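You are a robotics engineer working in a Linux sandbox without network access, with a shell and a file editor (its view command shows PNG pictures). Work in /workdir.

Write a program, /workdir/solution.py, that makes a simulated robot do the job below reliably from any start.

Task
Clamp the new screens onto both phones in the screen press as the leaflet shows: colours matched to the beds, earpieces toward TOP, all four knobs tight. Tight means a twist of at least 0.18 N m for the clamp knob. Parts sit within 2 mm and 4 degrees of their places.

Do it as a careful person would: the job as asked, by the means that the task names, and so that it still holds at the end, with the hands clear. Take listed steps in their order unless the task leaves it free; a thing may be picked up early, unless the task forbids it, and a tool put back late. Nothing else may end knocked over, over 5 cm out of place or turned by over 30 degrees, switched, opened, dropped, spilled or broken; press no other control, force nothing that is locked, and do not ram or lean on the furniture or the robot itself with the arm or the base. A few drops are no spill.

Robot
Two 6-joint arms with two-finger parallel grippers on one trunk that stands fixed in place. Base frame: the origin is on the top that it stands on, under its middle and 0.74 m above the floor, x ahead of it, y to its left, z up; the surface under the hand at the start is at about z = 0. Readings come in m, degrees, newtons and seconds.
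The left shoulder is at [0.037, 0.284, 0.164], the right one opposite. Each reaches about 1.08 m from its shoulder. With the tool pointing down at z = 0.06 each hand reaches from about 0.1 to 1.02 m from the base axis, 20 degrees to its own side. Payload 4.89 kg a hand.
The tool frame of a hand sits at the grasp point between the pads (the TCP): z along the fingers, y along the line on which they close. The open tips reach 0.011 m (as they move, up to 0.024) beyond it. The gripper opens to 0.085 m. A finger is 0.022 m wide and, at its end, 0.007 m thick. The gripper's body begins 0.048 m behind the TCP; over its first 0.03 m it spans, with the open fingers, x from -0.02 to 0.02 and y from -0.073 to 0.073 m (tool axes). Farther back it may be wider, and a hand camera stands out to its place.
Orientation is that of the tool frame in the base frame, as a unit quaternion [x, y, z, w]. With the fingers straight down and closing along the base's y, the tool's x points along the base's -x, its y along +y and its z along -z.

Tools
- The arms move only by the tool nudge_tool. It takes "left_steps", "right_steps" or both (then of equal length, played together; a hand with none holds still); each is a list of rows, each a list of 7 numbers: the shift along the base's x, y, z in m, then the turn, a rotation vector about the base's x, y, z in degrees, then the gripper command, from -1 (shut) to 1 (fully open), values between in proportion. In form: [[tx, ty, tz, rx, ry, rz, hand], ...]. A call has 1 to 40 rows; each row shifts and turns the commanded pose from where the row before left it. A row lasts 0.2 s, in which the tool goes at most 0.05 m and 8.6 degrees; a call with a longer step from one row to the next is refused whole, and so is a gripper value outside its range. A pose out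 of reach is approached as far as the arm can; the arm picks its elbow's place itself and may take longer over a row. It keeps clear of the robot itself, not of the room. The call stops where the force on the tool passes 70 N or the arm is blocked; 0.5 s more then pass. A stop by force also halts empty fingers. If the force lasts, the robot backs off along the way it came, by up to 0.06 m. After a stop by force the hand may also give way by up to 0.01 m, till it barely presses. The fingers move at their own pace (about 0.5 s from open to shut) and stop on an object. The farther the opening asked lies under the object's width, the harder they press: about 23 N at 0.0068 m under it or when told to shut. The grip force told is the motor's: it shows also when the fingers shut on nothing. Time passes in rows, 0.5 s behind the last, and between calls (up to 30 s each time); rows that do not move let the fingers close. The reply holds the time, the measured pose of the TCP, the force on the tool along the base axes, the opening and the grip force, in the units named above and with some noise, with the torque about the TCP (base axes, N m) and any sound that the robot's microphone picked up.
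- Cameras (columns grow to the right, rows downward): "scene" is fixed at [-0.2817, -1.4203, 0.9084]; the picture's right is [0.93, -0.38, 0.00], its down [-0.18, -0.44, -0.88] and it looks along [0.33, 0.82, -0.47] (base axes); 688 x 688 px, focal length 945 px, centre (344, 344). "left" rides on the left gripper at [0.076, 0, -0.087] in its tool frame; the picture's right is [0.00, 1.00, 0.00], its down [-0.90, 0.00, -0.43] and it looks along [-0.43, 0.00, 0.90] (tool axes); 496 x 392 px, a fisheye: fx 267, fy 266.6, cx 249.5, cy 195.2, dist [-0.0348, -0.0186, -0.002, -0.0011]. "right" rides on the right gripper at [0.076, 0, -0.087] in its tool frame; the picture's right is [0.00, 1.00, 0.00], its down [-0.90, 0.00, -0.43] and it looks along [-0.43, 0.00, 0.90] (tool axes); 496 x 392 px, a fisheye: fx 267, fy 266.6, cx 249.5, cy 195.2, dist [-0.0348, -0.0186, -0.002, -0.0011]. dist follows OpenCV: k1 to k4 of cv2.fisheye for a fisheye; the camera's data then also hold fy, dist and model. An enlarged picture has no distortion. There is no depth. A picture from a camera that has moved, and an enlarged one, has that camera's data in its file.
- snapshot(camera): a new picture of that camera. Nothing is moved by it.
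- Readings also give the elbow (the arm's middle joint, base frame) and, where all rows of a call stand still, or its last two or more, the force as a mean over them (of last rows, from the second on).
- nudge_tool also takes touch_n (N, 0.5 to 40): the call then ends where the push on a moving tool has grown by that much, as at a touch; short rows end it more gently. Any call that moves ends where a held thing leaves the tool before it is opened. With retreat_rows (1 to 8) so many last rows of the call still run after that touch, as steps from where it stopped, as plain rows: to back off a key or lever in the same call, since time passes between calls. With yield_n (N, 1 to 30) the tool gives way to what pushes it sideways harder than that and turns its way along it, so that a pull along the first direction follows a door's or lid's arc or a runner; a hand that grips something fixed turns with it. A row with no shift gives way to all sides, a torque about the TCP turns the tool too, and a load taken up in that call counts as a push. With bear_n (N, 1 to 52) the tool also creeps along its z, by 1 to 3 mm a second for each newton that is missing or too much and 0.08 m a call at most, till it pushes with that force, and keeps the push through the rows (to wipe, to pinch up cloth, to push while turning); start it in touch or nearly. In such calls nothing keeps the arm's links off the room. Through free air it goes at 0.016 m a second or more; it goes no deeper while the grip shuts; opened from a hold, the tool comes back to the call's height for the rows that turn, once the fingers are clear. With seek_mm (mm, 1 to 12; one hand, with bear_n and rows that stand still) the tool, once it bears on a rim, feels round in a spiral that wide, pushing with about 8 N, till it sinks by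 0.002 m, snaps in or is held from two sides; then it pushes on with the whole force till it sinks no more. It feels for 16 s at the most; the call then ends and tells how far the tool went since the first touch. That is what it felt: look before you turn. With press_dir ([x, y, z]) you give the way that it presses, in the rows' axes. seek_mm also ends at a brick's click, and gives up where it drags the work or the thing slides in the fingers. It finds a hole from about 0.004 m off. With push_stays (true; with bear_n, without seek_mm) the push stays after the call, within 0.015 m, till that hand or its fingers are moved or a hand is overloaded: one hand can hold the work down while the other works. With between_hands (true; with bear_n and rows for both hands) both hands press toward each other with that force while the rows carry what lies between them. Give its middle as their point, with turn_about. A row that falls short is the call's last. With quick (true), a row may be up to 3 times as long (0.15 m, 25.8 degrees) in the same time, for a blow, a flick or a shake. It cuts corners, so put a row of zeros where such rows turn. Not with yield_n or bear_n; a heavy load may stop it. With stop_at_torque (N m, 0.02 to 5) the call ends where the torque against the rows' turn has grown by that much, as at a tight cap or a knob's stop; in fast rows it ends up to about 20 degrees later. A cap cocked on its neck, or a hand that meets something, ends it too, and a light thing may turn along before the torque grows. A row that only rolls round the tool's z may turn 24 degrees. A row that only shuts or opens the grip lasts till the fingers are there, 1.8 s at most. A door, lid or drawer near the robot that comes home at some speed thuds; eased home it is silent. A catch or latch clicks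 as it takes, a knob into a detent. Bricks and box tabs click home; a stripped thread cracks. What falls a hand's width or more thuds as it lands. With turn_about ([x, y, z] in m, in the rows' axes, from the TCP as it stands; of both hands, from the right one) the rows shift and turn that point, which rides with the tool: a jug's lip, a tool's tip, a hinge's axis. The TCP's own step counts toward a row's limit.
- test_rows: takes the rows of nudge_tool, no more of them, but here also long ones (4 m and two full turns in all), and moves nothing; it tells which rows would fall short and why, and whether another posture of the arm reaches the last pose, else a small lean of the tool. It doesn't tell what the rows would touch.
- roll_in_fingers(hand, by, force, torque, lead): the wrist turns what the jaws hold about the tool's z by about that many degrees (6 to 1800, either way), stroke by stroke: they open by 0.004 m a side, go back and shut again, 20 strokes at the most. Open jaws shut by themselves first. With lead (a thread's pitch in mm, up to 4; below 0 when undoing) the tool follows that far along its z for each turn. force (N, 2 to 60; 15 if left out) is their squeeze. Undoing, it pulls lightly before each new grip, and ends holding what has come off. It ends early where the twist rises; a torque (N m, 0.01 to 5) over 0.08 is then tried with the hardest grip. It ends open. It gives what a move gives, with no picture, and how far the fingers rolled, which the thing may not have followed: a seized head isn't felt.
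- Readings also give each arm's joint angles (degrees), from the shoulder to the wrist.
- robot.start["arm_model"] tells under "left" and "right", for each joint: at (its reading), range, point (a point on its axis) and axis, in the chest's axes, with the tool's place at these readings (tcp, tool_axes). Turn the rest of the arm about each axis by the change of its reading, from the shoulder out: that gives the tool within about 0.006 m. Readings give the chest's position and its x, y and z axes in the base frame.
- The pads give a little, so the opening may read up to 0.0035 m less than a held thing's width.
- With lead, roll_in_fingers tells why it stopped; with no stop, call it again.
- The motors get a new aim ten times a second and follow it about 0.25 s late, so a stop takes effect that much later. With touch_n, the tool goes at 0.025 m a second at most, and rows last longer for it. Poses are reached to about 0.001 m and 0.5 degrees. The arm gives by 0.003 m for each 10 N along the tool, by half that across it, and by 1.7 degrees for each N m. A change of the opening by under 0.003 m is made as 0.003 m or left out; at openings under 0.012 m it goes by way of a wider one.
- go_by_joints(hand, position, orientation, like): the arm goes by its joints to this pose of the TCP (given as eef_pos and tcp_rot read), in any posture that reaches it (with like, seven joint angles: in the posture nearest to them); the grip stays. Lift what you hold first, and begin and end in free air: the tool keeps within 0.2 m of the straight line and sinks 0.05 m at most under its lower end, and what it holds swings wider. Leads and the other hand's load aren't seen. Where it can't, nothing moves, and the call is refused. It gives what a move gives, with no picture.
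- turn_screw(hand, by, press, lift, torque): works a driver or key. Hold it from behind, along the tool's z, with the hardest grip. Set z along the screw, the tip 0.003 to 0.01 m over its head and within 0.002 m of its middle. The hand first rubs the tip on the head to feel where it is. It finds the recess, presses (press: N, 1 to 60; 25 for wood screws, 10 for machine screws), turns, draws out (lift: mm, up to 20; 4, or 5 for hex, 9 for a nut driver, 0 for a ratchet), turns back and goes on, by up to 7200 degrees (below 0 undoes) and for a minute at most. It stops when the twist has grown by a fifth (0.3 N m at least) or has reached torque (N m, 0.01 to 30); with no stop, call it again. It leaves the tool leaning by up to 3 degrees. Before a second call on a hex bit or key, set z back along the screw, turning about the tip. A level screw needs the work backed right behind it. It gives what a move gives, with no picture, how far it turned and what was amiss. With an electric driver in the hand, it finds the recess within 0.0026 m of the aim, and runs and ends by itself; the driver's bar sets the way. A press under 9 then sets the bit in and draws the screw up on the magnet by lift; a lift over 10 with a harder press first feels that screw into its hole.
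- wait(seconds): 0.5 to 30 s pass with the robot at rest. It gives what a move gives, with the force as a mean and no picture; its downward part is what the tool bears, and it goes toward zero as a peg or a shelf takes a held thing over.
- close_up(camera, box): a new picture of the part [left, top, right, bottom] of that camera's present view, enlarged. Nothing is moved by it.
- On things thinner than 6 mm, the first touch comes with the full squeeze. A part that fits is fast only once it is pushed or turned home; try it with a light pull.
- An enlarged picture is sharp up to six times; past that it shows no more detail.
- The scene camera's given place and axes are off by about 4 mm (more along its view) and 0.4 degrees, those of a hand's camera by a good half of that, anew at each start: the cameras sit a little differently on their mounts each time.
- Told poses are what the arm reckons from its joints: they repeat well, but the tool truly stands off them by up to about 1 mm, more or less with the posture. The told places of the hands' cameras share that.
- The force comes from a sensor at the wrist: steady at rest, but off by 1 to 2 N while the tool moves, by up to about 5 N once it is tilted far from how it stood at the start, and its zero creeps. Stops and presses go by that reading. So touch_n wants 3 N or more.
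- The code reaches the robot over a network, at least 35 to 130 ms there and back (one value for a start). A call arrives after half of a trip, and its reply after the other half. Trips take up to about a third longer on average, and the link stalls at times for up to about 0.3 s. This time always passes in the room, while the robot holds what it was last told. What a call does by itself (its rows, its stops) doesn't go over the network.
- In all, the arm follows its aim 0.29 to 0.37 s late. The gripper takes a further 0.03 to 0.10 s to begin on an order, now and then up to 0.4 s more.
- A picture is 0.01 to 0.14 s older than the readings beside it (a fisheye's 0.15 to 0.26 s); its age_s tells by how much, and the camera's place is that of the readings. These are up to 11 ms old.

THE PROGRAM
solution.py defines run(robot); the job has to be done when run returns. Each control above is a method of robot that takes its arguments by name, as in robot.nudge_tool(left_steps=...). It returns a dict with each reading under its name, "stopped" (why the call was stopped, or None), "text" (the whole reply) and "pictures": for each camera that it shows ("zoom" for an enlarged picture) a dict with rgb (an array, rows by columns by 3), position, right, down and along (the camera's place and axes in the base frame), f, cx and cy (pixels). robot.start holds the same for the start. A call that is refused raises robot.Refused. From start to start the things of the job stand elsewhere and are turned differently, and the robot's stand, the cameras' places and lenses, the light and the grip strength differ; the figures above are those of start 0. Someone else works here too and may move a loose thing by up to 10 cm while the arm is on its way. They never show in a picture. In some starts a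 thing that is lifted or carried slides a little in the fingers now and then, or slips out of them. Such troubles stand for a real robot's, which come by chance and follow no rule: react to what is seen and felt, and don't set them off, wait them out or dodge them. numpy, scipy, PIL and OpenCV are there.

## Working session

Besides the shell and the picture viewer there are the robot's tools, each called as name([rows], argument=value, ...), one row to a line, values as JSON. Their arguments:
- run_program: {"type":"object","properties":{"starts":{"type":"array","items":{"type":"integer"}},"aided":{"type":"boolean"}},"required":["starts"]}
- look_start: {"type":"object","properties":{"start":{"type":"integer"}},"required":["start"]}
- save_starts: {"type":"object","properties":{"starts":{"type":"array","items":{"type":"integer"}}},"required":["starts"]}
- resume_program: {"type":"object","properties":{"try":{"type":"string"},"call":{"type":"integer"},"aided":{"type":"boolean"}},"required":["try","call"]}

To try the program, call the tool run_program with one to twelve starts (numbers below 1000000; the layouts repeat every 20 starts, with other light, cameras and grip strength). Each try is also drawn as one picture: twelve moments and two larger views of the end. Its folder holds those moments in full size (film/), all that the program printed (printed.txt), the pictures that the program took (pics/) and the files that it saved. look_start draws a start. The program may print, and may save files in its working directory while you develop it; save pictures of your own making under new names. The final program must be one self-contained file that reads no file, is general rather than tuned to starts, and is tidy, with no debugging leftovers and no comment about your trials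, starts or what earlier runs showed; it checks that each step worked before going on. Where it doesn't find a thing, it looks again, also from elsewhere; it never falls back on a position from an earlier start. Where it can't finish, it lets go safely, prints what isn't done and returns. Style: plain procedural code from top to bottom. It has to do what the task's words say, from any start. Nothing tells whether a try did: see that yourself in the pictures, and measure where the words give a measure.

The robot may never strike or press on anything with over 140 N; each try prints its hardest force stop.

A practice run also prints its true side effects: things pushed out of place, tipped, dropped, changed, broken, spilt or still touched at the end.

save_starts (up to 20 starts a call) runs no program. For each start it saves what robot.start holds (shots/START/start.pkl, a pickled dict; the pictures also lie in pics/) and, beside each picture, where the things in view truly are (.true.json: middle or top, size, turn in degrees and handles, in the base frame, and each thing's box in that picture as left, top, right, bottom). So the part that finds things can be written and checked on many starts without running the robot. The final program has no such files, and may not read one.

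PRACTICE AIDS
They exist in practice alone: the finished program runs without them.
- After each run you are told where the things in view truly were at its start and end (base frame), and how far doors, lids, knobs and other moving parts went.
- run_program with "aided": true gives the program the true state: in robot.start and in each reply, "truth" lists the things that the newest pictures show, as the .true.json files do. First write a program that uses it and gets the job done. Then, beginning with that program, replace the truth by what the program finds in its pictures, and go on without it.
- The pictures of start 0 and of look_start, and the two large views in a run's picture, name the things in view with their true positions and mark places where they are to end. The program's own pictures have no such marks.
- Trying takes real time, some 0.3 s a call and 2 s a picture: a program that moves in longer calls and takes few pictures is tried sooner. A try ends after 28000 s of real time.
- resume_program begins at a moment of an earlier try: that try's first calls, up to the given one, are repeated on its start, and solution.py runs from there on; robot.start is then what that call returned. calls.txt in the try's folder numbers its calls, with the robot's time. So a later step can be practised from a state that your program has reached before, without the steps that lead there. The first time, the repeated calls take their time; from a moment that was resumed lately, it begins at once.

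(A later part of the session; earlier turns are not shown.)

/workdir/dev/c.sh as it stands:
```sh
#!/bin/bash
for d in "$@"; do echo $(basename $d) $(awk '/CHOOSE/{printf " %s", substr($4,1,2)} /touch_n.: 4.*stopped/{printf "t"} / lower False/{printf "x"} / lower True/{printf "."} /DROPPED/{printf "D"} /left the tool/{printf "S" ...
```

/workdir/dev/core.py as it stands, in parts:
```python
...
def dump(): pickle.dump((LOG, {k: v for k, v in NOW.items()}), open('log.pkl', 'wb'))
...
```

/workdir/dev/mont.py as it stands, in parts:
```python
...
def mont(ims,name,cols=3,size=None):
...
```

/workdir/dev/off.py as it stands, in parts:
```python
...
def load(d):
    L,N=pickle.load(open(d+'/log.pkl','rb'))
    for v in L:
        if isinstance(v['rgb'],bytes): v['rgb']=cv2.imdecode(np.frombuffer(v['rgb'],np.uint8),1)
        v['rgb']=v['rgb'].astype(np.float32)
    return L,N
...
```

```bash
cd /workdir; dev/c.sh runs/044_*; for k in 212 217; do grep -B2 -m1 "passed its limit" runs/044_start$k/dbg.txt | cut -c1-240; done; echo; awk '/CHOOSE bar/{f=1} f' runs/044_start232/dbg.txt | cut -c1-260 | head -70
```

```text
044_start212 U bot.| bot.| sct.| sctt.| pat.| paS pat.| plt.| plt.| bat.| batxt.| knt.| knt.| knt.| knt.|
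044_start213 U bot.| bot.| sct.| sct.| pat.| pattt.| plt.| plt.| ba.| bat.| knt.| knt.| knt.| knt.|
044_start214 U bot.| bott.| scp scSnUnUnUnUnUnUnUnUnUnUnUnUnUnUnUnUnUnUnUnUnUnUn
044_start215 U bot.| bot.| sct.| sct.| pat.| pat.| plt.| plt.| ba.| ba.| knt.| knt.| knt.| knt.|
044_start216 U bot.| bot.| sct.| sct.| pattt.| pattt.| plt.| plt.| bat.| ba.| knt.| knp knt.| knS knt. knt.| knt.|
044_start217 U bot.| bot.| sct.| scttt.| patt.| patt.| plt.| plt.| bat.| bat.| knt.| knt.| knt.| knt.|
044_start218 U bot.| bot.| scp sct.| sct.| patt.| pat.| plt.| plt.| bat.| ba.| knt.| knt.| knt.| knt.|
044_start219 U bot.| bot.| sct.| sct.| patt.| pat.| plt.| plt.| bat.| bat.| knp knt.| knt.| knt.| knt.|
044_start222 U boS bott.| bot.| sct.| sct.| patt.| pat.| plt.| plt.| bap ba baS bat.| bat.| knt.| knt.| knt.| knt.|
044_start223 U bot.| bot.| sct.| scp scp sct. sct.| pat.| pat.| plt.| plt.| bat.| bat.| knt.| knt.| knt.| knt.|
044_start229 U bot.| bot.| sct.| scttt.| pat.| pat.| pl.| plt.| bat.| bat.| knt.| knt.| knt.| knt.|
044_start232 U bottt.| bott.| sct.| sct.| pat.| pattt.| plt.| plt.| bat.| bap ba banUnUnU ba.| knFt. knt.| knt.| knt.| knt.|
1934.8 #865     roll_in_fingers {'hand': 'left', 'by': 180, 'force': 60, 'torque': 0.27, 'lead': 1.0} [0.3019, 0.0812, 0.0794] 0.0412 [0.0, -1.1, -0.3] fingers rolled: 0.0 | strokes: 2 | stopped: the twist at the wrist rose to the torque as
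1950.7 #875     nudge_tool {'touch_n': 5} [0.1345, -0.0114, 0.0801] 0.0412 [-0.3, -0.6, -0.3] 
1951.6 #876     nudge_tool {} [0.1344, -0.011, 0.0799] 0.0283 [-0.4, -1.0, -0.3] stops so far: 1, the hardest at 70 N | stopped in row 1 (left hand): the force on the tool passed its limit at 70 N (the readings are from after the stop); the
1940.8 #837     roll_in_fingers {'hand': 'left', 'by': 180, 'force': 60, 'torque': 0.27, 'lead': 1.0} [0.4516, 0.0887, 0.0798] 0.0425 [0.2, -0.6, -0.4] fingers rolled: 0.0 | strokes: 2 | stopped: the twist at the wrist rose to the torque as
1956.2 #847     nudge_tool {'touch_n': 5} [0.2834, 0.1806, 0.0797] 0.0392 [0.0, -0.8, 0.3] 
1966.4 #849     roll_in_fingers {'hand': 'left', 'by': 180, 'force': 60, 'torque': 0.27, 'lead': 1.0} [0.283, 0.1802, 0.0778] 0.0319 [0.0, -1.0, -0.6] stops so far: 1, the hardest at 70 N | stopped: the force on the tool passed its limit at

 682.0 #446 CHOOSE bar None [254.3 529.2 10.0 118.0 0.0 0.0] ('right', '[-4.0 0.0 18.4 180.0 30.0 0.0]', '[218.1 81.0 47.6 180.0 0.0 0.0]') cpu 31
 692.4 #452  sight v75 ('[256.2 526.1 11.8 118.2 -0.4 -0.0]', 'rel', '[-3.6 -0.2 1.8 0.2 -0.4 -0.0]') ((254, 0.91), (256, 0.92))
 705.4 #461     nudge_tool {'touch_n': 5} [0.2571, 0.5229, 0.03] 0.0276 [-0.1, -2.8, 0.3] 
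 709.0 #463  pick True 0.0159
 714.9 #466  grip v76 [0.2 0.7 0.4 0.5 1.2 -0.2] ((91, 0.94), (91, 0.94))
 726.6 #472     nudge_tool {'touch_n': 4} [0.222, 0.0819, 0.0654] 0.0159 [-3.3, -1.6, 0.0] stopped in row 18 (right hand): touch | 
 726.6 #472  lower True [ 0.2  0.7 -0.4] 0.45
 735.5 #480  sight v78 ('[219.0 81.8 47.1 179.9 -0.1 0.0]', 'rel', '[-0.9 -0.8 -0.5 -0.1 -0.1 0.0]') ((222, 0.86), (222, 0.86))
 735.5 #480 DONE
 751.3 #487 CHOOSE bar None [220.6 -466.7 10.0 8.0 0.0 0.0] ('left', '[0.0 0.0 16.1 180.0 0.0 0.0]', '[217.8 -11.4 47.2 -0.0 0.0 0.0]') cpu 33
 751.3 #487  travel failed left [197.1 -515.5 136.1 -172.0 0.0 0.0] at [386.1 28.3 346.9 -35.2 0.0 0.0]
 762.6 #493  sight v80 ('[218.6 -469.5 10.2 9.1 -0.4 -0.0]', 'rel', '[-2.3 -2.5 0.2 1.1 -0.4 -0.0]') ((290, 0.97), (290, 0.97))
 775.5 #502     nudge_tool {'touch_n': 5} [0.219, -0.4692, 0.0261] 0.0279 [0.1, 0.6, -0.4] 
 780.6 #505  pick False 0.0279
 780.6 #507 CHOOSE bar None [218.6 -469.5 10.2 9.1 -0.4 -0.0] ('left', '[1.8 0.0 18.1 180.0 15.0 0.0]', '[217.8 -11.4 47.2 -0.0 0.0 0.0]') cpu 34
 780.6 #507  travel failed left [170.0 -522.9 126.4 -170.9 15.4 0.0] at [218.4 -469.4 61.3 -170.8 0.4 0.2]
 780.6 #507  travel failed left [155.8 -434.0 126.4 -170.9 15.4 0.0] at [218.4 -469.4 61.3 -170.8 0.4 0.2]
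 784.1 #510  sight v81 None ((-62, 0.3), (-24, 0.38))
 784.1 #510  travel failed left [226.4 -473.4 241.9 153.6 -10.0 -0.0] at [201.8 -472.1 95.8 -170.8 15.2 -0.4]
 791.2 #514  travel failed left [210.9 -465.7 241.9 -26.4 -10.0 -0.0] at [223.0 -462.0 242.0 -116.5 -10.0 0.0]
 791.2 #514  travel failed left [214.8 -477.3 241.9 63.6 -10.0 0.0] at [223.0 -462.0 242.0 -116.5 -10.0 0.0]
 791.2 #514  travel failed left [210.4 -472.3 241.9 18.6 -10.0 0.0] at [223.0 -462.0 242.0 -116.5 -10.0 0.0]
 794.6 #517  travel failed left [226.8 -466.8 241.9 -161.4 -10.0 0.0] at [215.9 -461.2 241.6 -71.4 -10.0 0.1]
 794.6 #517  travel failed left [309.7 -514.7 217.4 153.6 -35.0 0.0] at [215.9 -461.2 241.6 -71.4 -10.0 0.1]
 800.0 #520  travel failed left [127.6 -424.4 217.4 -26.4 -35.0 0.0] at [263.7 -378.8 217.8 -116.1 -34.9 -0.3]
 800.0 #520  travel failed left [173.5 -560.6 217.4 63.6 -35.0 -0.0] at [263.7 -378.8 217.8 -116.1 -34.9 -0.3]
 800.0 #520  travel failed left [122.4 -502.0 217.4 18.6 -35.0 -0.0] at [263.7 -378.8 217.8 -116.1 -34.9 -0.3]
 804.0 #523 NEAR v85 4 bar [218.6 -469.5 10.2 9.1 -0.4 -0.0] -> [148.8 -442.5 9.2 8.9 -0.5 -0.0] 7 ((178, 0.64), (186, 0.65))
 824.2 #529 CHOOSE bar None [148.8 -442.5 9.2 8.9 -0.5 -0.0] ('right', '[49.1 0.0 18.4 0.0 30.0 0.0]', '[218.1 -11.0 47.6 180.0 0.0 0.0]') cpu 39
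 835.7 #535  sight v87 None ((54, 0.59), (54, 0.59))
 835.7 #535  travel failed right [153.2 -450.0 241.9 120.8 -10.0 0.0] at [230.9 -429.8 88.8 8.9 29.9 -0.1]
 835.7 #535  travel failed right [156.2 -438.1 241.9 -149.2 -10.0 0.0] at [230.9 -429.8 88.8 8.9 29.9 -0.1]
 835.7 #535  travel failed right [144.4 -435.1 241.9 -59.2 -10.0 0.0] at [230.9 -429.8 88.8 8.9 29.9 -0.1]
 835.7 #535  travel failed right [141.4 -447.0 241.9 30.8 -10.0 -0.0] at [230.9 -429.8 88.8 8.9 29.9 -0.1]
 835.7 #535  travel failed right [140.4 -440.4 241.9 -14.2 -10.0 0.0] at [230.9 -429.8 88.8 8.9 29.9 -0.1]
 835.7 #535  travel failed right [150.9 -434.1 241.9 -104.2 -10.0 0.0] at [230.9 -429.8 88.8 8.9 29.9 -0.1]
 835.7 #535  travel failed right [157.2 -444.7 241.9 165.8 -10.0 0.0] at [230.9 -429.8 88.8 8.9 29.9 -0.1]
 835.7 #535  travel failed right [200.8 -529.9 217.4 120.8 -35.0 0.0] at [230.9 -429.8 88.8 8.9 29.9 -0.1]
 845.1 #539  travel failed right [96.8 -355.2 217.4 -59.2 -35.0 -0.0] at [236.0 -391.0 218.2 -149.4 -35.0 0.2]
 845.1 #539  travel failed right [61.5 -494.5 217.4 30.8 -35.0 0.0] at [236.0 -391.0 218.2 -149.4 -35.0 0.2]
 845.1 #539  travel failed right [50.3 -417.5 217.4 -14.2 -35.0 0.0] at [236.0 -391.0 218.2 -149.4 -35.0 0.2]
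 854.5 #545  travel failed right [71.7 -313.0 183.0 120.8 35.0 -0.0] at [247.7 -467.5 216.9 165.7 -34.9 0.1]
 854.5 #545  travel failed right [19.3 -519.6 183.0 -149.2 35.0 0.0] at [247.7 -467.5 216.9 165.7 -34.9 0.1]
 861.5 #548 NEAR v91 4 bar [148.8 -442.5 9.2 8.9 -0.5 -0.0] -> None 98 ((122, 0.6), (124, 0.6))
 997.4 #605 LOOSE v107 knob(0.406,-0.257,v8.0) knob(0.474,0.410,v7.0) knob(0.143,0.520,v3.9) knob(0.001,-0.249,v0.9)
1024.0 #617 NEAR v111 4 bar [218.1 -11.0 47.6 -0.0 0.0 0.0] -> None 98 ((498, 0.9), (514, 0.92))
1154.7 #673 LOOSE v127 knob(0.406,-0.257,v8.0) knob(0.474,0.410,v7.0) knob(0.143,0.520,v3.9) knob(0.001,-0.249,v0.9)
1181.2 #685 NEAR v131 4 bar [217.8 -11.4 47.2 -0.0 0.0 0.0] -> None 98 ((540, 0.94), (550, 0.95))
1311.1 #741 LOOSE v147 knob(0.406,-0.257,v8.0) knob(0.474,0.410,v7.0) knob(0.143,0.520,v3.9) knob(0.001,-0.249,v0.9)
1338.2 #753 NEAR v151 4 bar [218.1 -11.0 47.6 -0.0 0.0 0.0] -> [233.6 81.6 46.0 0.1 0.4 0.0] 14 ((530, 0.93), (530, 0.93))
1346.4 #756 CHOOSE bar None [233.6 81.6 46.0 0.1 0.4 0.0] ('left', '[-0.0 0.0 16.1 -0.0 0.0 -0.0]', '[217.8 -11.4 47.2 -0.0 0.0 0.0]') cpu 180
1354.5 #762  sight v153 ('[219.3 81.6 47.6 -0.1 1.0 0.0]', 'rel', '[-14.3 0.0 1.6 -0.2 0.6 -0.0]') ((240, 0.89), (244, 0.9))
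1367.4 #771     nudge_tool {'touch_n': 5} [0.2193, 0.0813, 0.0631] 0.0285 [0.3, 0.7, -0.5] 
1371.0 #773  pick True 0.0159
1374.3 #776  grip v154 [-0.4 -0.5 -1.6 -0.2 -0.9 -0.0] ((150, 0.99), (150, 0.99))
1380.6 #778     nudge_tool {'touch_n': 4} [0.2181, -0.0118, 0.0628] 0.0159 [0.4, 0.7, -0.3] 
1380.6 #778  lower True [-0.  -0.5 -1.4] 0.24
1389.5 #786  sight v156 ('[217.6 -11.7 46.0 -0.1 -0.4 -0.0]', 'rel', '[-0.2 -0.4 -1.2 -0.1 -0.4 -0.0]') ((250, 0.91), (254, 0.91))
1389.5 #786 DONE
1392.0 #789 CHOOSE knob None [1.5 -248.5 14.0 0.0 0.0 0.0] ('left', '[2.1 0.0 10.6 0.0 15.0 0.0]', '[133.8 80.7 72.7 -0.0 0.0 0.0]') cpu 182
1399.8 #795  sight v158 ('[-1.0 -251.0 19.2 0.0 0.0 0.0]', 'rel', '[-2.5 -2.5 5.2 0.0 0.0 0.0]') ((105, 0.92), (105, 0.92))
1415.4 #804     nudge_tool {'touch_n': 5} [0.0001, -0.2507, 0.0295] 0.0399 [0.7, 0.5, -1.2] 
1419.2 #806  pick True 0.0276
1419.2 #807    test: left hand would fall short: row 1, 2, 3 (row 1: the arm would meet the other arm; short by 0.004 m and 0.0 degrees; another posture of the arm reaches the last pose)
1419.2 #808    test: left hand would fall short: row 1, 2, 3 (row 1: the arm would meet the other arm; short by 0.004 m and 0.0 degrees; another posture of the arm reaches the last pose)
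1419.2 #809    test: left hand would fall short: row 1, 2, 3 (row 1: the arm would meet the other arm; short by 0.004 m and 0.0 degrees; another posture of the arm reaches the last pose)
1419.2 #810    test: left hand would fall short: row 1, 2, 3 (row 1: the arm would meet the other arm; short by 0.004 m and 0.0 degrees; another posture of the arm reaches the last pose)
1419.2 #811    test: left hand would fall short: row 1, 2, 3, 17, 18, 19, 20, 21, 22 (row 1: the arm would meet the other arm; short by 0.004 m and 0.0 degrees; another posture of the arm rea
1419.2 #812    test: left hand would fall short: row 1, 2, 3, 4, 5 (row 1: the arm would meet the other arm; short by 0.007 m and 0.0 degrees; another posture of the arm reaches the last pose
1419.2 #813    test: left hand would fall short: row 1, 2, 3, 4, 5 (row 1: the arm would meet the other arm; short by 0.007 m and 0.0 degrees; another posture of the arm reaches the last pose
```

```bash
cd /workdir && awk '/CHOOSE knob/{f=1} f' runs/044_start229/dbg.txt | sed -e "s/roll_in_fingers//; s/'hand': //; s/, 'force.*lead': 1.0}//" | cut -c1-200 | tail -n +38 | head -90
```

```text
1283.7 #585  sight v93 ('[273.3 454.7 18.2 0.0 0.0 0.0]', 'rel', '[-2.6 2.6 4.2 0.0 0.0 0.0]') ((64, 0.97), (66, 0.97))
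1298.7 #594     nudge_tool {'touch_n': 5} [0.2733, 0.4547, 0.0269] 0.0412 [-0.1, -0.6, 0.4] 
1302.4 #596  pick True 0.0271
1312.6 #600  grip v94 [0.3 0.3 0.9 0.0 -0.1 0.6] ((46, 0.84), (46, 0.84))
1323.8 #606     nudge_tool {'touch_n': 4} [0.4022, -0.0606, 0.0792] 0.0269 [-0.4, -0.4, 0.8] stopped in row 18 (right hand): touch | 
1323.8 #606  lower True [ 0.5  0.8 -1.4] 0.26
1339.8 #616     nudge_tool {'touch_n': 5} [0.4022, -0.0617, 0.0797] 0.0405 [-0.2, -1.2, 0.6] 
1394.4 #618      {'right', 'by': 900 [0.4019, -0.0612, 0.0765] 0.0416 [0.0, -0.8, -0.1] fingers rolled: 900.0 | strokes: 6 | 
1455.9 #619      {'right', 'by': 900 [0.4019, -0.0613, 0.0738] 0.0416 [0.3, -0.5, 0.0] fingers rolled: 900.0 | strokes: 6 | 
1459.2 #621 DONE
1476.1 #629     nudge_tool {'touch_n': 5} [0.2351, 0.0313, 0.079] 0.0416 [-0.1, -0.9, 0.3] 
1486.2 #631      {'right', 'by': 180 [0.2335, 0.0314, 0.0783] 0.0421 [0.5, -0.7, 0.3] fingers rolled: 180.0 | strokes: 2 | 
1499.8 #637     nudge_tool {'touch_n': 5} [0.4023, 0.0311, 0.0797] 0.0391 [0.0, -0.9, 0.2] 
1518.5 #639      {'right', 'by': 180 [0.4019, 0.0312, 0.0795] 0.0416 [-0.3, -1.6, 0.2] fingers rolled: 127.0 | strokes: 3 | stopped: the twist at the wrist rose to the torque asked for | 
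1530.1 #645     nudge_tool {'touch_n': 5} [0.234, -0.0611, 0.0796] 0.0416 [-0.4, -1.0, 0.2] 
1540.4 #647      {'right', 'by': 180 [0.2338, -0.0609, 0.0792] 0.0416 [-0.6, -0.8, 0.2] fingers rolled: 180.0 | strokes: 2 | 
1559.5 #657     nudge_tool {'touch_n': 5} [0.4021, -0.0618, 0.0792] 0.0416 [-0.3, -1.4, -0.3] 
1569.5 #659      {'right', 'by': 180 [0.4014, -0.0598, 0.0791] 0.0416 [-0.4, -1.0, 0.2] fingers rolled: 180.0 | strokes: 2 | 
1589.7 #669     nudge_tool {'touch_n': 5} [0.2337, 0.0311, 0.0793] 0.0416 [-0.5, -0.6, -0.2] 
1600.0 #671      {'right', 'by': 180 [0.2338, 0.0312, 0.0789] 0.0421 [0.2, -1.0, -0.2] fingers rolled: 180.0 | strokes: 2 | 
1619.1 #681     nudge_tool {'touch_n': 5} [0.4024, 0.0313, 0.0794] 0.0391 [-0.7, -0.8, 0.3] 
1637.6 #683      {'right', 'by': 180 [0.4017, 0.0318, 0.0789] 0.0416 [-0.2, -1.1, 0.2] fingers rolled: 48.0 | strokes: 2 | stopped: the twist at the wrist rose to the torque asked for | 
1653.8 #693     nudge_tool {'touch_n': 5} [0.2337, -0.0615, 0.0789] 0.0416 [-0.4, -1.1, 0.2] 
1663.9 #695      {'right', 'by': 180 [0.2337, -0.0607, 0.0787] 0.0416 [-0.1, -1.1, -0.3] fingers rolled: 180.0 | strokes: 2 | 
1682.9 #705     nudge_tool {'touch_n': 5} [0.4021, -0.061, 0.0796] 0.0416 [-0.3, -1.1, 0.4] 
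1693.2 #707      {'right', 'by': 180 [0.4018, -0.0606, 0.0792] 0.0416 [0.4, -0.6, 0.3] fingers rolled: 180.0 | strokes: 2 | 
1713.4 #717     nudge_tool {'touch_n': 5} [0.2345, 0.0314, 0.0792] 0.0416 [0.2, -0.6, -0.2] 
1723.4 #719      {'right', 'by': 180 [0.2337, 0.0312, 0.0786] 0.0421 [0.0, -0.4, 0.2] fingers rolled: 180.0 | strokes: 2 | 
1741.1 #728     nudge_tool {'touch_n': 5} [0.4021, 0.0309, 0.0785] 0.0391 [0.2, -1.2, 0.2] 
1756.1 #730      {'right', 'by': 180 [0.402, 0.0307, 0.0785] 0.0421 [0.2, -0.5, -0.4] fingers rolled: 0.0 | strokes: 2 | stopped: the twist at the wrist rose to the torque asked for | 
1772.3 #740     nudge_tool {'touch_n': 5} [0.2342, -0.0604, 0.0797] 0.0391 [0.0, -0.2, -0.1] 
1785.3 #742      {'right', 'by': 180 [0.2352, -0.0638, 0.0815] 0.0416 [0.1, -0.6, -0.6] fingers rolled: 180.0 | strokes: 2 | 
1804.4 #752     nudge_tool {'touch_n': 5} [0.4018, -0.0612, 0.0791] 0.0416 [0.0, 0.0, -0.1] 
1822.1 #754      {'right', 'by': 180 [0.4022, -0.061, 0.0797] 0.0428 [0.3, 0.2, -0.4] fingers rolled: 43.0 | strokes: 2 | stopped: the twist at the wrist rose to the torque asked for | 
1838.7 #764     nudge_tool {'touch_n': 5} [0.2339, 0.0315, 0.0797] 0.0396 [-0.2, -0.3, -0.1] 
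1849.0 #766      {'right', 'by': 180 [0.234, 0.0308, 0.0792] 0.0423 [-0.1, 0.0, -0.3] fingers rolled: 180.0 | strokes: 2 | 
1868.4 #776     nudge_tool {'touch_n': 5} [0.2335, -0.0613, 0.0802] 0.0396 [-0.3, -0.5, 0.2] 
1889.6 #778      {'right', 'by': 180 [0.2342, -0.0613, 0.0819] 0.0428 [0.4, 0.1, -0.5] fingers rolled: 180.0 | strokes: 3 | 
1909.1 #788     nudge_tool {'touch_n': 5} [0.4017, -0.0616, 0.0794] 0.04 [0.5, 0.1, -0.4] 
1925.8 #790      {'right', 'by': 180 [0.4018, -0.0608, 0.0802] 0.0428 [0.6, 0.0, -0.5] fingers rolled: 38.0 | strokes: 2 | stopped: the twist at the wrist rose to the torque asked for | 
1942.4 #800     nudge_tool {'touch_n': 5} [0.2338, 0.0307, 0.0798] 0.0396 [-0.3, 0.2, 0.1] 
1959.5 #802      {'right', 'by': 180 [0.2337, 0.0316, 0.0799] 0.0416 [0.5, -0.2, -0.2] fingers rolled: 36.0 | strokes: 2 | stopped: the twist at the wrist rose to the torque asked for | 
1974.9 #812     nudge_tool {'touch_n': 5} [0.2342, -0.0614, 0.0788] 0.0416 [0.8, -0.1, 0.1] 
1994.6 #814      {'right', 'by': 180 [0.2337, -0.0608, 0.0815] 0.0421 [-0.3, 0.3, -0.1] fingers rolled: 180.0 | strokes: 3 | 
2013.6 #824     nudge_tool {'touch_n': 5} [0.4016, -0.0613, 0.0793] 0.0391 [0.1, -0.7, -0.6] 
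2028.0 #826      {'right', 'by': 180 [0.4018, -0.0609, 0.0796] 0.0416 [0.0, 0.0, -0.4] fingers rolled: 7.0 | strokes: 2 | stopped: the twist at the wrist rose to the torque asked for | 
2041.9 #834     nudge_tool {'touch_n': 5} [0.2338, 0.031, 0.0792] 0.0416 [0.0, -0.1, 0.0] 
2056.4 #836      {'right', 'by': 180 [0.2337, 0.0311, 0.0793] 0.0416 [0.6, -0.1, 0.1] fingers rolled: 0.0 | strokes: 2 | stopped: the twist at the wrist rose to the torque asked for | 
2071.8 #846     nudge_tool {'touch_n': 5} [0.2343, -0.0608, 0.0791] 0.0416 [-0.2, -0.3, -0.4] 
2091.8 #848      {'right', 'by': 180 [0.2342, -0.0603, 0.0788] 0.0416 [0.1, -0.6, -0.3] fingers rolled: 69.0 | strokes: 2 | stopped: the twist at the wrist rose to the torque asked for | 
2102.6 #854     nudge_tool {'touch_n': 5} [0.2343, 0.0317, 0.0795] 0.0416 [0.2, -0.6, -0.3] 
2117.1 #856      {'right', 'by': 180 [0.2335, 0.0315, 0.0794] 0.0416 [-0.1, -0.4, 0.1] fingers rolled: 1.0 | strokes: 2 | stopped: the twist at the wrist rose to the torque asked for | 
2129.8 #864     nudge_tool {'touch_n': 5} [0.234, -0.0606, 0.0789] 0.0416 [0.1, 0.3, -0.3] 
2141.3 #866      {'right', 'by': 180 [0.2332, -0.0617, 0.0791] 0.0416 [0.2, 0.0, 0.1] fingers rolled: 180.0 | strokes: 2 | 
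2160.7 #876     nudge_tool {'touch_n': 5} [0.2337, -0.0611, 0.0799] 0.0416 [0.1, 0.4, 0.3] 
2172.1 #878      {'right', 'by': 180 [0.2337, -0.0611, 0.0794] 0.0416 [0.1, 0.3, 0.2] fingers rolled: 180.0 | strokes: 2 | 
2188.9 #886     nudge_tool {'touch_n': 5} [0.2343, -0.0609, 0.0798] 0.0416 [0.0, 0.2, 0.2] 
2208.6 #888      {'right', 'by': 180 [0.2338, -0.0608, 0.0796] 0.0416 [0.5, -0.5, -0.2] fingers rolled: 180.0 | strokes: 3 | 
2222.7 #894     nudge_tool {'touch_n': 5} [0.234, -0.0607, 0.0795] 0.0416 [0.2, -0.4, 0.1] 
2234.2 #896      {'right', 'by': 180 [0.2341, -0.0609, 0.0794] 0.0416 [-0.1, -0.4, -0.7] fingers rolled: 180.0 | strokes: 2 | 
2253.6 #906     nudge_tool {'touch_n': 5} [0.234, -0.0604, 0.08] 0.0416 [0.2, 0.1, -0.1] 
2265.0 #908      {'right', 'by': 180 [0.2343, -0.0614, 0.0795] 0.0416 [-0.3, 0.2, 0.0] fingers rolled: 180.0 | strokes: 2 | 
2284.5 #918     nudge_tool {'touch_n': 5} [0.2341, -0.0614, 0.0796] 0.0416 [0.0, -0.1, -0.2] 
2295.7 #920      {'right', 'by': 180 [0.2337, -0.0609, 0.0791] 0.0416 [-0.6, 0.1, 0.4] fingers rolled: 180.0 | strokes: 2 | 
2315.1 #930     nudge_tool {'touch_n': 5} [0.2338, -0.0616, 0.0795] 0.0416 [0.1, 0.3, 0.1] 
2326.8 #932      {'right', 'by': 180 [0.2346, -0.0615, 0.0792] 0.0416 [0.3, -0.1, 0.1] fingers rolled: 180.0 | strokes: 2 | 
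2346.2 #942     nudge_tool {'touch_n': 5} [0.2335, -0.0609, 0.0788] 0.0416 [0.4, 0.4, 0.0] 
2357.5 #944      {'right', 'by': 180 [0.2339, -0.0611, 0.0786] 0.0421 [0.8, 0.0, 0.2] fingers rolled: 180.0 | strokes: 2 | 
2376.9 #954     nudge_tool {'touch_n': 5} [0.2337, -0.06, 0.0791] 0.0416 [0.2, -0.3, 0.2] 
2388.4 #956      {'right', 'by': 180 [0.2348, -0.0611, 0.0793] 0.0416 [0.1, 0.0, -0.2] fingers rolled: 180.0 | strokes: 2 | 
2407.8 #966     nudge_tool {'touch_n': 5} [0.2345, -0.061, 0.0794] 0.0416 [0.3, 0.1, 0.7] 
2419.1 #968      {'right', 'by': 180 [0.2337, -0.0609, 0.0791] 0.0416 [0.0, -0.1, 0.4] fingers rolled: 180.0 | strokes: 2 | 
2438.5 #978     nudge_tool {'touch_n': 5} [0.2341, -0.0607, 0.0791] 0.0416 [0.2, -0.5, 0.2] 
2450.0 #980      {'right', 'by': 180 [0.2335, -0.0614, 0.0789] 0.0416 [0.7, -0.6, 0.0] fingers rolled: 180.0 | strokes: 2 | 
2469.5 #990     nudge_tool {'touch_n': 5} [0.2336, -0.0607, 0.0802] 0.0416 [0.5, -0.4, 0.0] 
2481.2 #992      {'right', 'by': 180 [0.2343, -0.0615, 0.0798] 0.0416 [0.7, -0.4, 0.1] fingers rolled: 180.0 | strokes: 2 | 
2500.7 #1002     nudge_tool {'touch_n': 5} [0.2338, -0.0616, 0.0797] 0.0416 [0.6, -0.3, 0.4] 
2511.9 #1004      {'right', 'by': 180 [0.2337, -0.0608, 0.08] 0.0416 [0.5, 0.0, 0.0] fingers rolled: 180.0 | strokes: 2 | 
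2531.3 #1014     nudge_tool {'touch_n': 5} [0.2345, -0.0615, 0.0797] 0.0416 [0.2, 0.1, 0.0] 
2542.8 #1016      {'right', 'by': 180 [0.2337, -0.0604, 0.0795] 0.0416 [0.2, 0.0, 0.0] fingers rolled: 180.0 | strokes: 2 | 
2550.6 #1020 END tests 198 cpu 52
```

```bash
cd /workdir && awk '/CHOOSE screen/{f=1} f' runs/044_start214/dbg.txt | cut -c1-230 | head -70
```

```text
 334.1 #195 CHOOSE screen white [236.3 376.2 16.0 0.0 0.0 0.0] ('right', '[0.0 0.0 15.0 0.0 0.0 0.0]', '[367.4 180.7 26.6 0.0 0.0 0.0]') cpu 21
 343.9 #201  sight v45 ('[235.8 379.5 13.0 -2.1 -0.2 -0.6]', 'rel', '[-0.5 3.3 -3.0 -2.1 -0.2 -0.6]') ((354, 0.88), (354, 0.88))
 343.9 #201  pick False 0.0689
 343.9 #203 CHOOSE screen white [235.8 379.5 13.0 -2.1 -0.2 -0.6] ('right', '[0.0 0.0 15.0 180.0 0.0 0.0]', '[367.4 180.7 26.6 0.0 0.0 0.0]') cpu 22
 353.9 #209  sight v47 ('[235.9 379.3 13.7 -2.1 -0.1 -0.1]', 'rel', '[0.1 -0.2 0.7 0.0 0.0 0.5]') ((352, 0.88), (352, 0.88))
 366.2 #218     nudge_tool {'touch_n': 5} [0.2359, 0.379, 0.0289] 0.0689 [-0.2, 0.8, 0.7] 
 369.8 #220  pick True 0.0567
 374.2 #222     nudge_tool {} [0.3677, 0.1805, 0.0958] 0.0229 [-0.6, 0.7, 0.5] stopped in row 19 (right hand): the held thing left the tool; the commanded pose is now the measured one | 
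 374.2 #222  travel failed right [367.5 180.4 95.5 -179.9 0.1 0.0] at [367.7 180.5 95.8 179.9 -0.2 0.2]
 374.2 #222  PUT FAILED False [367.6 180.8 80.3 -0.1 0.3 -0.2]
 399.4 #236 NEAR v51 4 screen [367.6 180.8 80.3 -0.1 0.3 -0.2] -> None 98 ((-258, 0.36), (210, 0.61))
 526.0 #292 LOOSE v67 knob(0.487,0.037,v9.6) pad(0.422,-0.049,v8.6) pad(0.390,0.286,v8.3) plate(0.427,-0.137,v7.9) knob(0.406,-0.366,v5.7) plate(0.393,0.376,v5.7) screen(0.270,-0.144,v5.5) knob(0.344,0.556,v4.0) knob(0.440,0.592,v
 549.2 #304 NEAR v71 4 screen [367.4 180.7 26.6 0.0 0.0 0.0] -> None 98 ((-296, 0.34), (192, 0.6))
 678.8 #360 LOOSE v87 knob(0.487,0.037,v9.6) pad(0.422,-0.049,v8.6) pad(0.390,0.286,v8.3) plate(0.427,-0.137,v7.9) knob(0.406,-0.366,v5.7) plate(0.393,0.376,v5.7) screen(0.270,-0.144,v5.5) knob(0.344,0.556,v4.0) knob(0.440,0.592,v
 707.8 #373 NEAR v91 4 screen [368.0 180.1 27.1 -0.0 0.0 0.0] -> None 98 ((-246, 0.37), (194, 0.6))
 836.1 #429 LOOSE v107 knob(0.487,0.037,v9.6) pad(0.422,-0.049,v8.6) pad(0.390,0.286,v8.3) plate(0.427,-0.137,v7.9) knob(0.406,-0.366,v5.7) plate(0.393,0.376,v5.7) screen(0.270,-0.144,v5.5) knob(0.344,0.556,v4.0) knob(0.440,0.592,
 859.4 #441 NEAR v111 4 screen [367.4 180.7 26.6 0.0 0.0 0.0] -> None 98 ((-262, 0.36), (166, 0.59))
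 986.5 #497 LOOSE v127 knob(0.487,0.037,v9.6) pad(0.422,-0.049,v8.6) pad(0.390,0.286,v8.3) plate(0.427,-0.137,v7.9) knob(0.406,-0.366,v5.7) plate(0.393,0.376,v5.7) screen(0.270,-0.144,v5.5) knob(0.344,0.556,v4.0) knob(0.440,0.592,
1016.5 #510 NEAR v131 4 screen [368.0 180.1 27.1 -0.0 0.0 0.0] -> None 98 ((-248, 0.37), (180, 0.6))
1146.7 #566 LOOSE v147 knob(0.487,0.037,v9.6) pad(0.422,-0.049,v8.6) pad(0.390,0.286,v8.3) plate(0.427,-0.137,v7.9) knob(0.406,-0.366,v5.7) plate(0.393,0.376,v5.7) screen(0.270,-0.144,v5.5) knob(0.344,0.556,v4.0) knob(0.440,0.592,
1170.4 #578 NEAR v151 4 screen [367.4 180.7 26.6 0.0 0.0 0.0] -> None 98 ((-244, 0.37), (252, 0.64))
1298.6 #634 LOOSE v167 knob(0.487,0.037,v9.6) pad(0.422,-0.049,v8.6) pad(0.390,0.286,v8.3) plate(0.427,-0.137,v7.9) knob(0.406,-0.366,v5.7) plate(0.393,0.376,v5.7) screen(0.270,-0.144,v5.5) knob(0.344,0.556,v4.0) knob(0.440,0.592,
1327.2 #647 NEAR v171 4 screen [368.0 180.1 27.1 -0.0 0.0 0.0] -> None 98 ((-240, 0.37), (122, 0.57))
1453.8 #703 LOOSE v187 knob(0.487,0.037,v9.6) pad(0.422,-0.049,v8.6) pad(0.390,0.286,v8.3) plate(0.427,-0.137,v7.9) knob(0.406,-0.366,v5.7) plate(0.393,0.376,v5.7) screen(0.270,-0.144,v5.5) knob(0.344,0.556,v4.0) knob(0.440,0.592,
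1477.0 #715 NEAR v191 4 screen [367.4 180.7 26.6 0.0 0.0 0.0] -> None 98 ((-290, 0.34), (230, 0.62))
1606.7 #771 LOOSE v207 knob(0.487,0.037,v9.6) pad(0.422,-0.049,v8.6) pad(0.390,0.286,v8.3) plate(0.427,-0.137,v7.9) knob(0.406,-0.366,v5.7) plate(0.393,0.376,v5.7) screen(0.270,-0.144,v5.5) knob(0.344,0.556,v4.0) knob(0.440,0.592,
1635.4 #784 NEAR v211 4 screen [368.0 180.1 27.1 -0.0 0.0 0.0] -> None 98 ((-262, 0.36), (214, 0.62))
1764.0 #840 LOOSE v227 knob(0.487,0.037,v9.6) pad(0.422,-0.049,v8.6) pad(0.390,0.286,v8.3) plate(0.427,-0.137,v7.9) knob(0.406,-0.366,v5.7) plate(0.393,0.376,v5.7) screen(0.270,-0.144,v5.5) knob(0.344,0.556,v4.0) knob(0.440,0.592,
1787.5 #852 NEAR v231 4 screen [367.4 180.7 26.6 0.0 0.0 0.0] -> None 98 ((-280, 0.35), (242, 0.63))
1914.5 #908 LOOSE v247 knob(0.487,0.037,v9.6) pad(0.422,-0.049,v8.6) pad(0.390,0.286,v8.3) plate(0.427,-0.137,v7.9) knob(0.406,-0.366,v5.7) plate(0.393,0.376,v5.7) screen(0.270,-0.144,v5.5) knob(0.344,0.556,v4.0) knob(0.440,0.592,
1943.3 #921 NEAR v251 4 screen [368.0 180.1 27.1 -0.0 0.0 0.0] -> None 98 ((-264, 0.36), (178, 0.6))
2073.8 #977 LOOSE v267 knob(0.487,0.037,v9.6) pad(0.422,-0.049,v8.6) pad(0.390,0.286,v8.3) plate(0.427,-0.137,v7.9) knob(0.406,-0.366,v5.7) plate(0.393,0.376,v5.7) screen(0.270,-0.144,v5.5) knob(0.344,0.556,v4.0) knob(0.440,0.592,
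2101.8 #989 NEAR v271 4 screen [367.4 180.7 26.6 0.0 0.0 0.0] -> None 98 ((-288, 0.34), (160, 0.59))
2230.4 #1045 LOOSE v287 knob(0.487,0.037,v9.6) pad(0.422,-0.049,v8.6) pad(0.390,0.286,v8.3) plate(0.427,-0.137,v7.9) knob(0.406,-0.366,v5.7) plate(0.393,0.376,v5.7) screen(0.270,-0.144,v5.5) knob(0.344,0.556,v4.0) knob(0.440,0.592
2261.8 #1058 NEAR v291 4 screen [368.0 180.1 27.1 -0.0 0.0 0.0] -> None 98 ((-292, 0.34), (218, 0.62))
2389.2 #1114 LOOSE v307 knob(0.487,0.037,v9.6) pad(0.422,-0.049,v8.6) pad(0.390,0.286,v8.3) plate(0.427,-0.137,v7.9) knob(0.406,-0.366,v5.7) plate(0.393,0.376,v5.7) screen(0.270,-0.144,v5.5) knob(0.344,0.556,v4.0) knob(0.440,0.592
2418.0 #1126 NEAR v311 4 screen [367.4 180.7 26.6 0.0 0.0 0.0] -> None 98 ((-280, 0.35), (214, 0.62))
2548.1 #1182 LOOSE v327 knob(0.487,0.037,v9.6) pad(0.422,-0.049,v8.6) pad(0.390,0.286,v8.3) plate(0.427,-0.137,v7.9) knob(0.406,-0.366,v5.7) plate(0.393,0.376,v5.7) screen(0.270,-0.144,v5.5) knob(0.344,0.556,v4.0) knob(0.440,0.592
2578.3 #1195 NEAR v331 4 screen [368.0 180.1 27.1 -0.0 0.0 0.0] -> None 98 ((-250, 0.37), (172, 0.59))
2706.5 #1251 LOOSE v347 knob(0.487,0.037,v9.6) pad(0.422,-0.049,v8.6) pad(0.390,0.286,v8.3) plate(0.427,-0.137,v7.9) knob(0.406,-0.366,v5.7) plate(0.393,0.376,v5.7) screen(0.270,-0.144,v5.5) knob(0.344,0.556,v4.0) knob(0.440,0.592
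2729.9 #1263 NEAR v351 4 screen [367.4 180.7 26.6 0.0 0.0 0.0] -> None 98 ((-262, 0.36), (248, 0.63))
2857.0 #1319 LOOSE v367 knob(0.487,0.037,v9.6) pad(0.422,-0.049,v8.6) pad(0.390,0.286,v8.3) plate(0.427,-0.137,v7.9) knob(0.406,-0.366,v5.7) plate(0.393,0.376,v5.7) screen(0.270,-0.144,v5.5) knob(0.344,0.556,v4.0) knob(0.440,0.592
2885.3 #1332 NEAR v371 4 screen [368.0 180.1 27.1 -0.0 0.0 0.0] -> None 98 ((-252, 0.36), (192, 0.6))
3015.3 #1388 LOOSE v387 knob(0.487,0.037,v9.6) pad(0.422,-0.049,v8.6) pad(0.390,0.286,v8.3) plate(0.427,-0.137,v7.9) knob(0.406,-0.366,v5.7) plate(0.393,0.376,v5.7) screen(0.270,-0.144,v5.5) knob(0.344,0.556,v4.0) knob(0.440,0.592
3038.6 #1400 NEAR v391 4 screen [367.4 180.7 26.6 0.0 0.0 0.0] -> None 98 ((-252, 0.36), (268, 0.64))
3167.2 #1456 LOOSE v407 knob(0.487,0.037,v9.6) pad(0.422,-0.049,v8.6) pad(0.390,0.286,v8.3) plate(0.427,-0.137,v7.9) knob(0.406,-0.366,v5.7) plate(0.393,0.376,v5.7) screen(0.270,-0.144,v5.5) knob(0.344,0.556,v4.0) knob(0.440,0.592
3195.9 #1469 NEAR v411 4 screen [368.0 180.1 27.1 -0.0 0.0 0.0] -> None 98 ((-256, 0.36), (192, 0.6))
3323.0 #1525 LOOSE v427 knob(0.487,0.037,v9.6) pad(0.422,-0.049,v8.6) pad(0.390,0.286,v8.3) plate(0.427,-0.137,v7.9) knob(0.406,-0.366,v5.7) plate(0.393,0.376,v5.7) screen(0.270,-0.144,v5.5) knob(0.344,0.556,v4.0) knob(0.440,0.592
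3350.2 #1537 NEAR v431 4 screen [367.4 180.7 26.6 0.0 0.0 0.0] -> None 98 ((-276, 0.35), (194, 0.6))
3480.2 #1593 LOOSE v447 knob(0.487,0.037,v9.6) pad(0.422,-0.049,v8.6) pad(0.390,0.286,v8.3) plate(0.427,-0.137,v7.9) knob(0.406,-0.366,v5.7) plate(0.393,0.376,v5.7) screen(0.270,-0.144,v5.5) knob(0.344,0.556,v4.0) knob(0.440,0.592
3513.4 #1606 NEAR v451 4 screen [368.0 180.1 27.1 -0.0 0.0 0.0] -> None 98 ((-262, 0.36), (168, 0.59))
3642.3 #1662 LOOSE v467 knob(0.487,0.037,v9.6) pad(0.422,-0.049,v8.6) pad(0.390,0.286,v8.3) plate(0.427,-0.137,v7.9) knob(0.406,-0.366,v5.7) plate(0.393,0.376,v5.7) screen(0.270,-0.144,v5.5) knob(0.344,0.556,v4.0) knob(0.440,0.592
3669.8 #1674 NEAR v471 4 screen [367.4 180.7 26.6 0.0 0.0 0.0] -> None 98 ((-296, 0.34), (132, 0.57))
3797.2 #1730 LOOSE v487 knob(0.487,0.037,v9.6) pad(0.422,-0.049,v8.6) pad(0.390,0.286,v8.3) plate(0.427,-0.137,v7.9) knob(0.406,-0.366,v5.7) plate(0.393,0.376,v5.7) screen(0.270,-0.144,v5.5) knob(0.344,0.556,v4.0) knob(0.440,0.592
3828.1 #1743 NEAR v491 4 screen [368.0 180.1 27.1 -0.0 0.0 0.0] -> None 98 ((-206, 0.39), (160, 0.59))
3864.2 #1745 END tests 579 cpu 1671
```

```bash
cd /workdir && cat > dev/t54.py <<'EOF'
from off import *
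L,N=pickle.load(open('runs/044_start214/log.pkl','rb'))
print([t for t in N['_truth'] if 'white phone screen' in t['name']])
keep=L[:112]
pickle.dump((keep,N),open('/tmp/l214.pkl','wb'))
ims=[cv2.imdecode(np.frombuffer(L[i]['rgb'],np.uint8),1) for i in (48,49,50,51,68,69)]
mont(ims,'m214',3,620)
L,N=pickle.load(open('runs/044_start232/log.pkl','rb'))
ims=[cv2.imdecode(np.frombuffer(L[i]['rgb'],np.uint8),1) for i in (82,83,84,85,86,87,88,89,90)]
mont(ims,'m232',3,500)
EOF
python3 dev/t54.py; grep -c -i "crack\|heard\|sound" runs/044_start229/dbg.txt
```

```text
[{'name': 'white phone screen', 'centre': [0.36, 0.228, 0.024], 'size': [0.057, 0.124, 0.003], 'yaw': -90.0, 'tilt': 44, 'foot_top_z': [0.004, 0.045]}]
0
```

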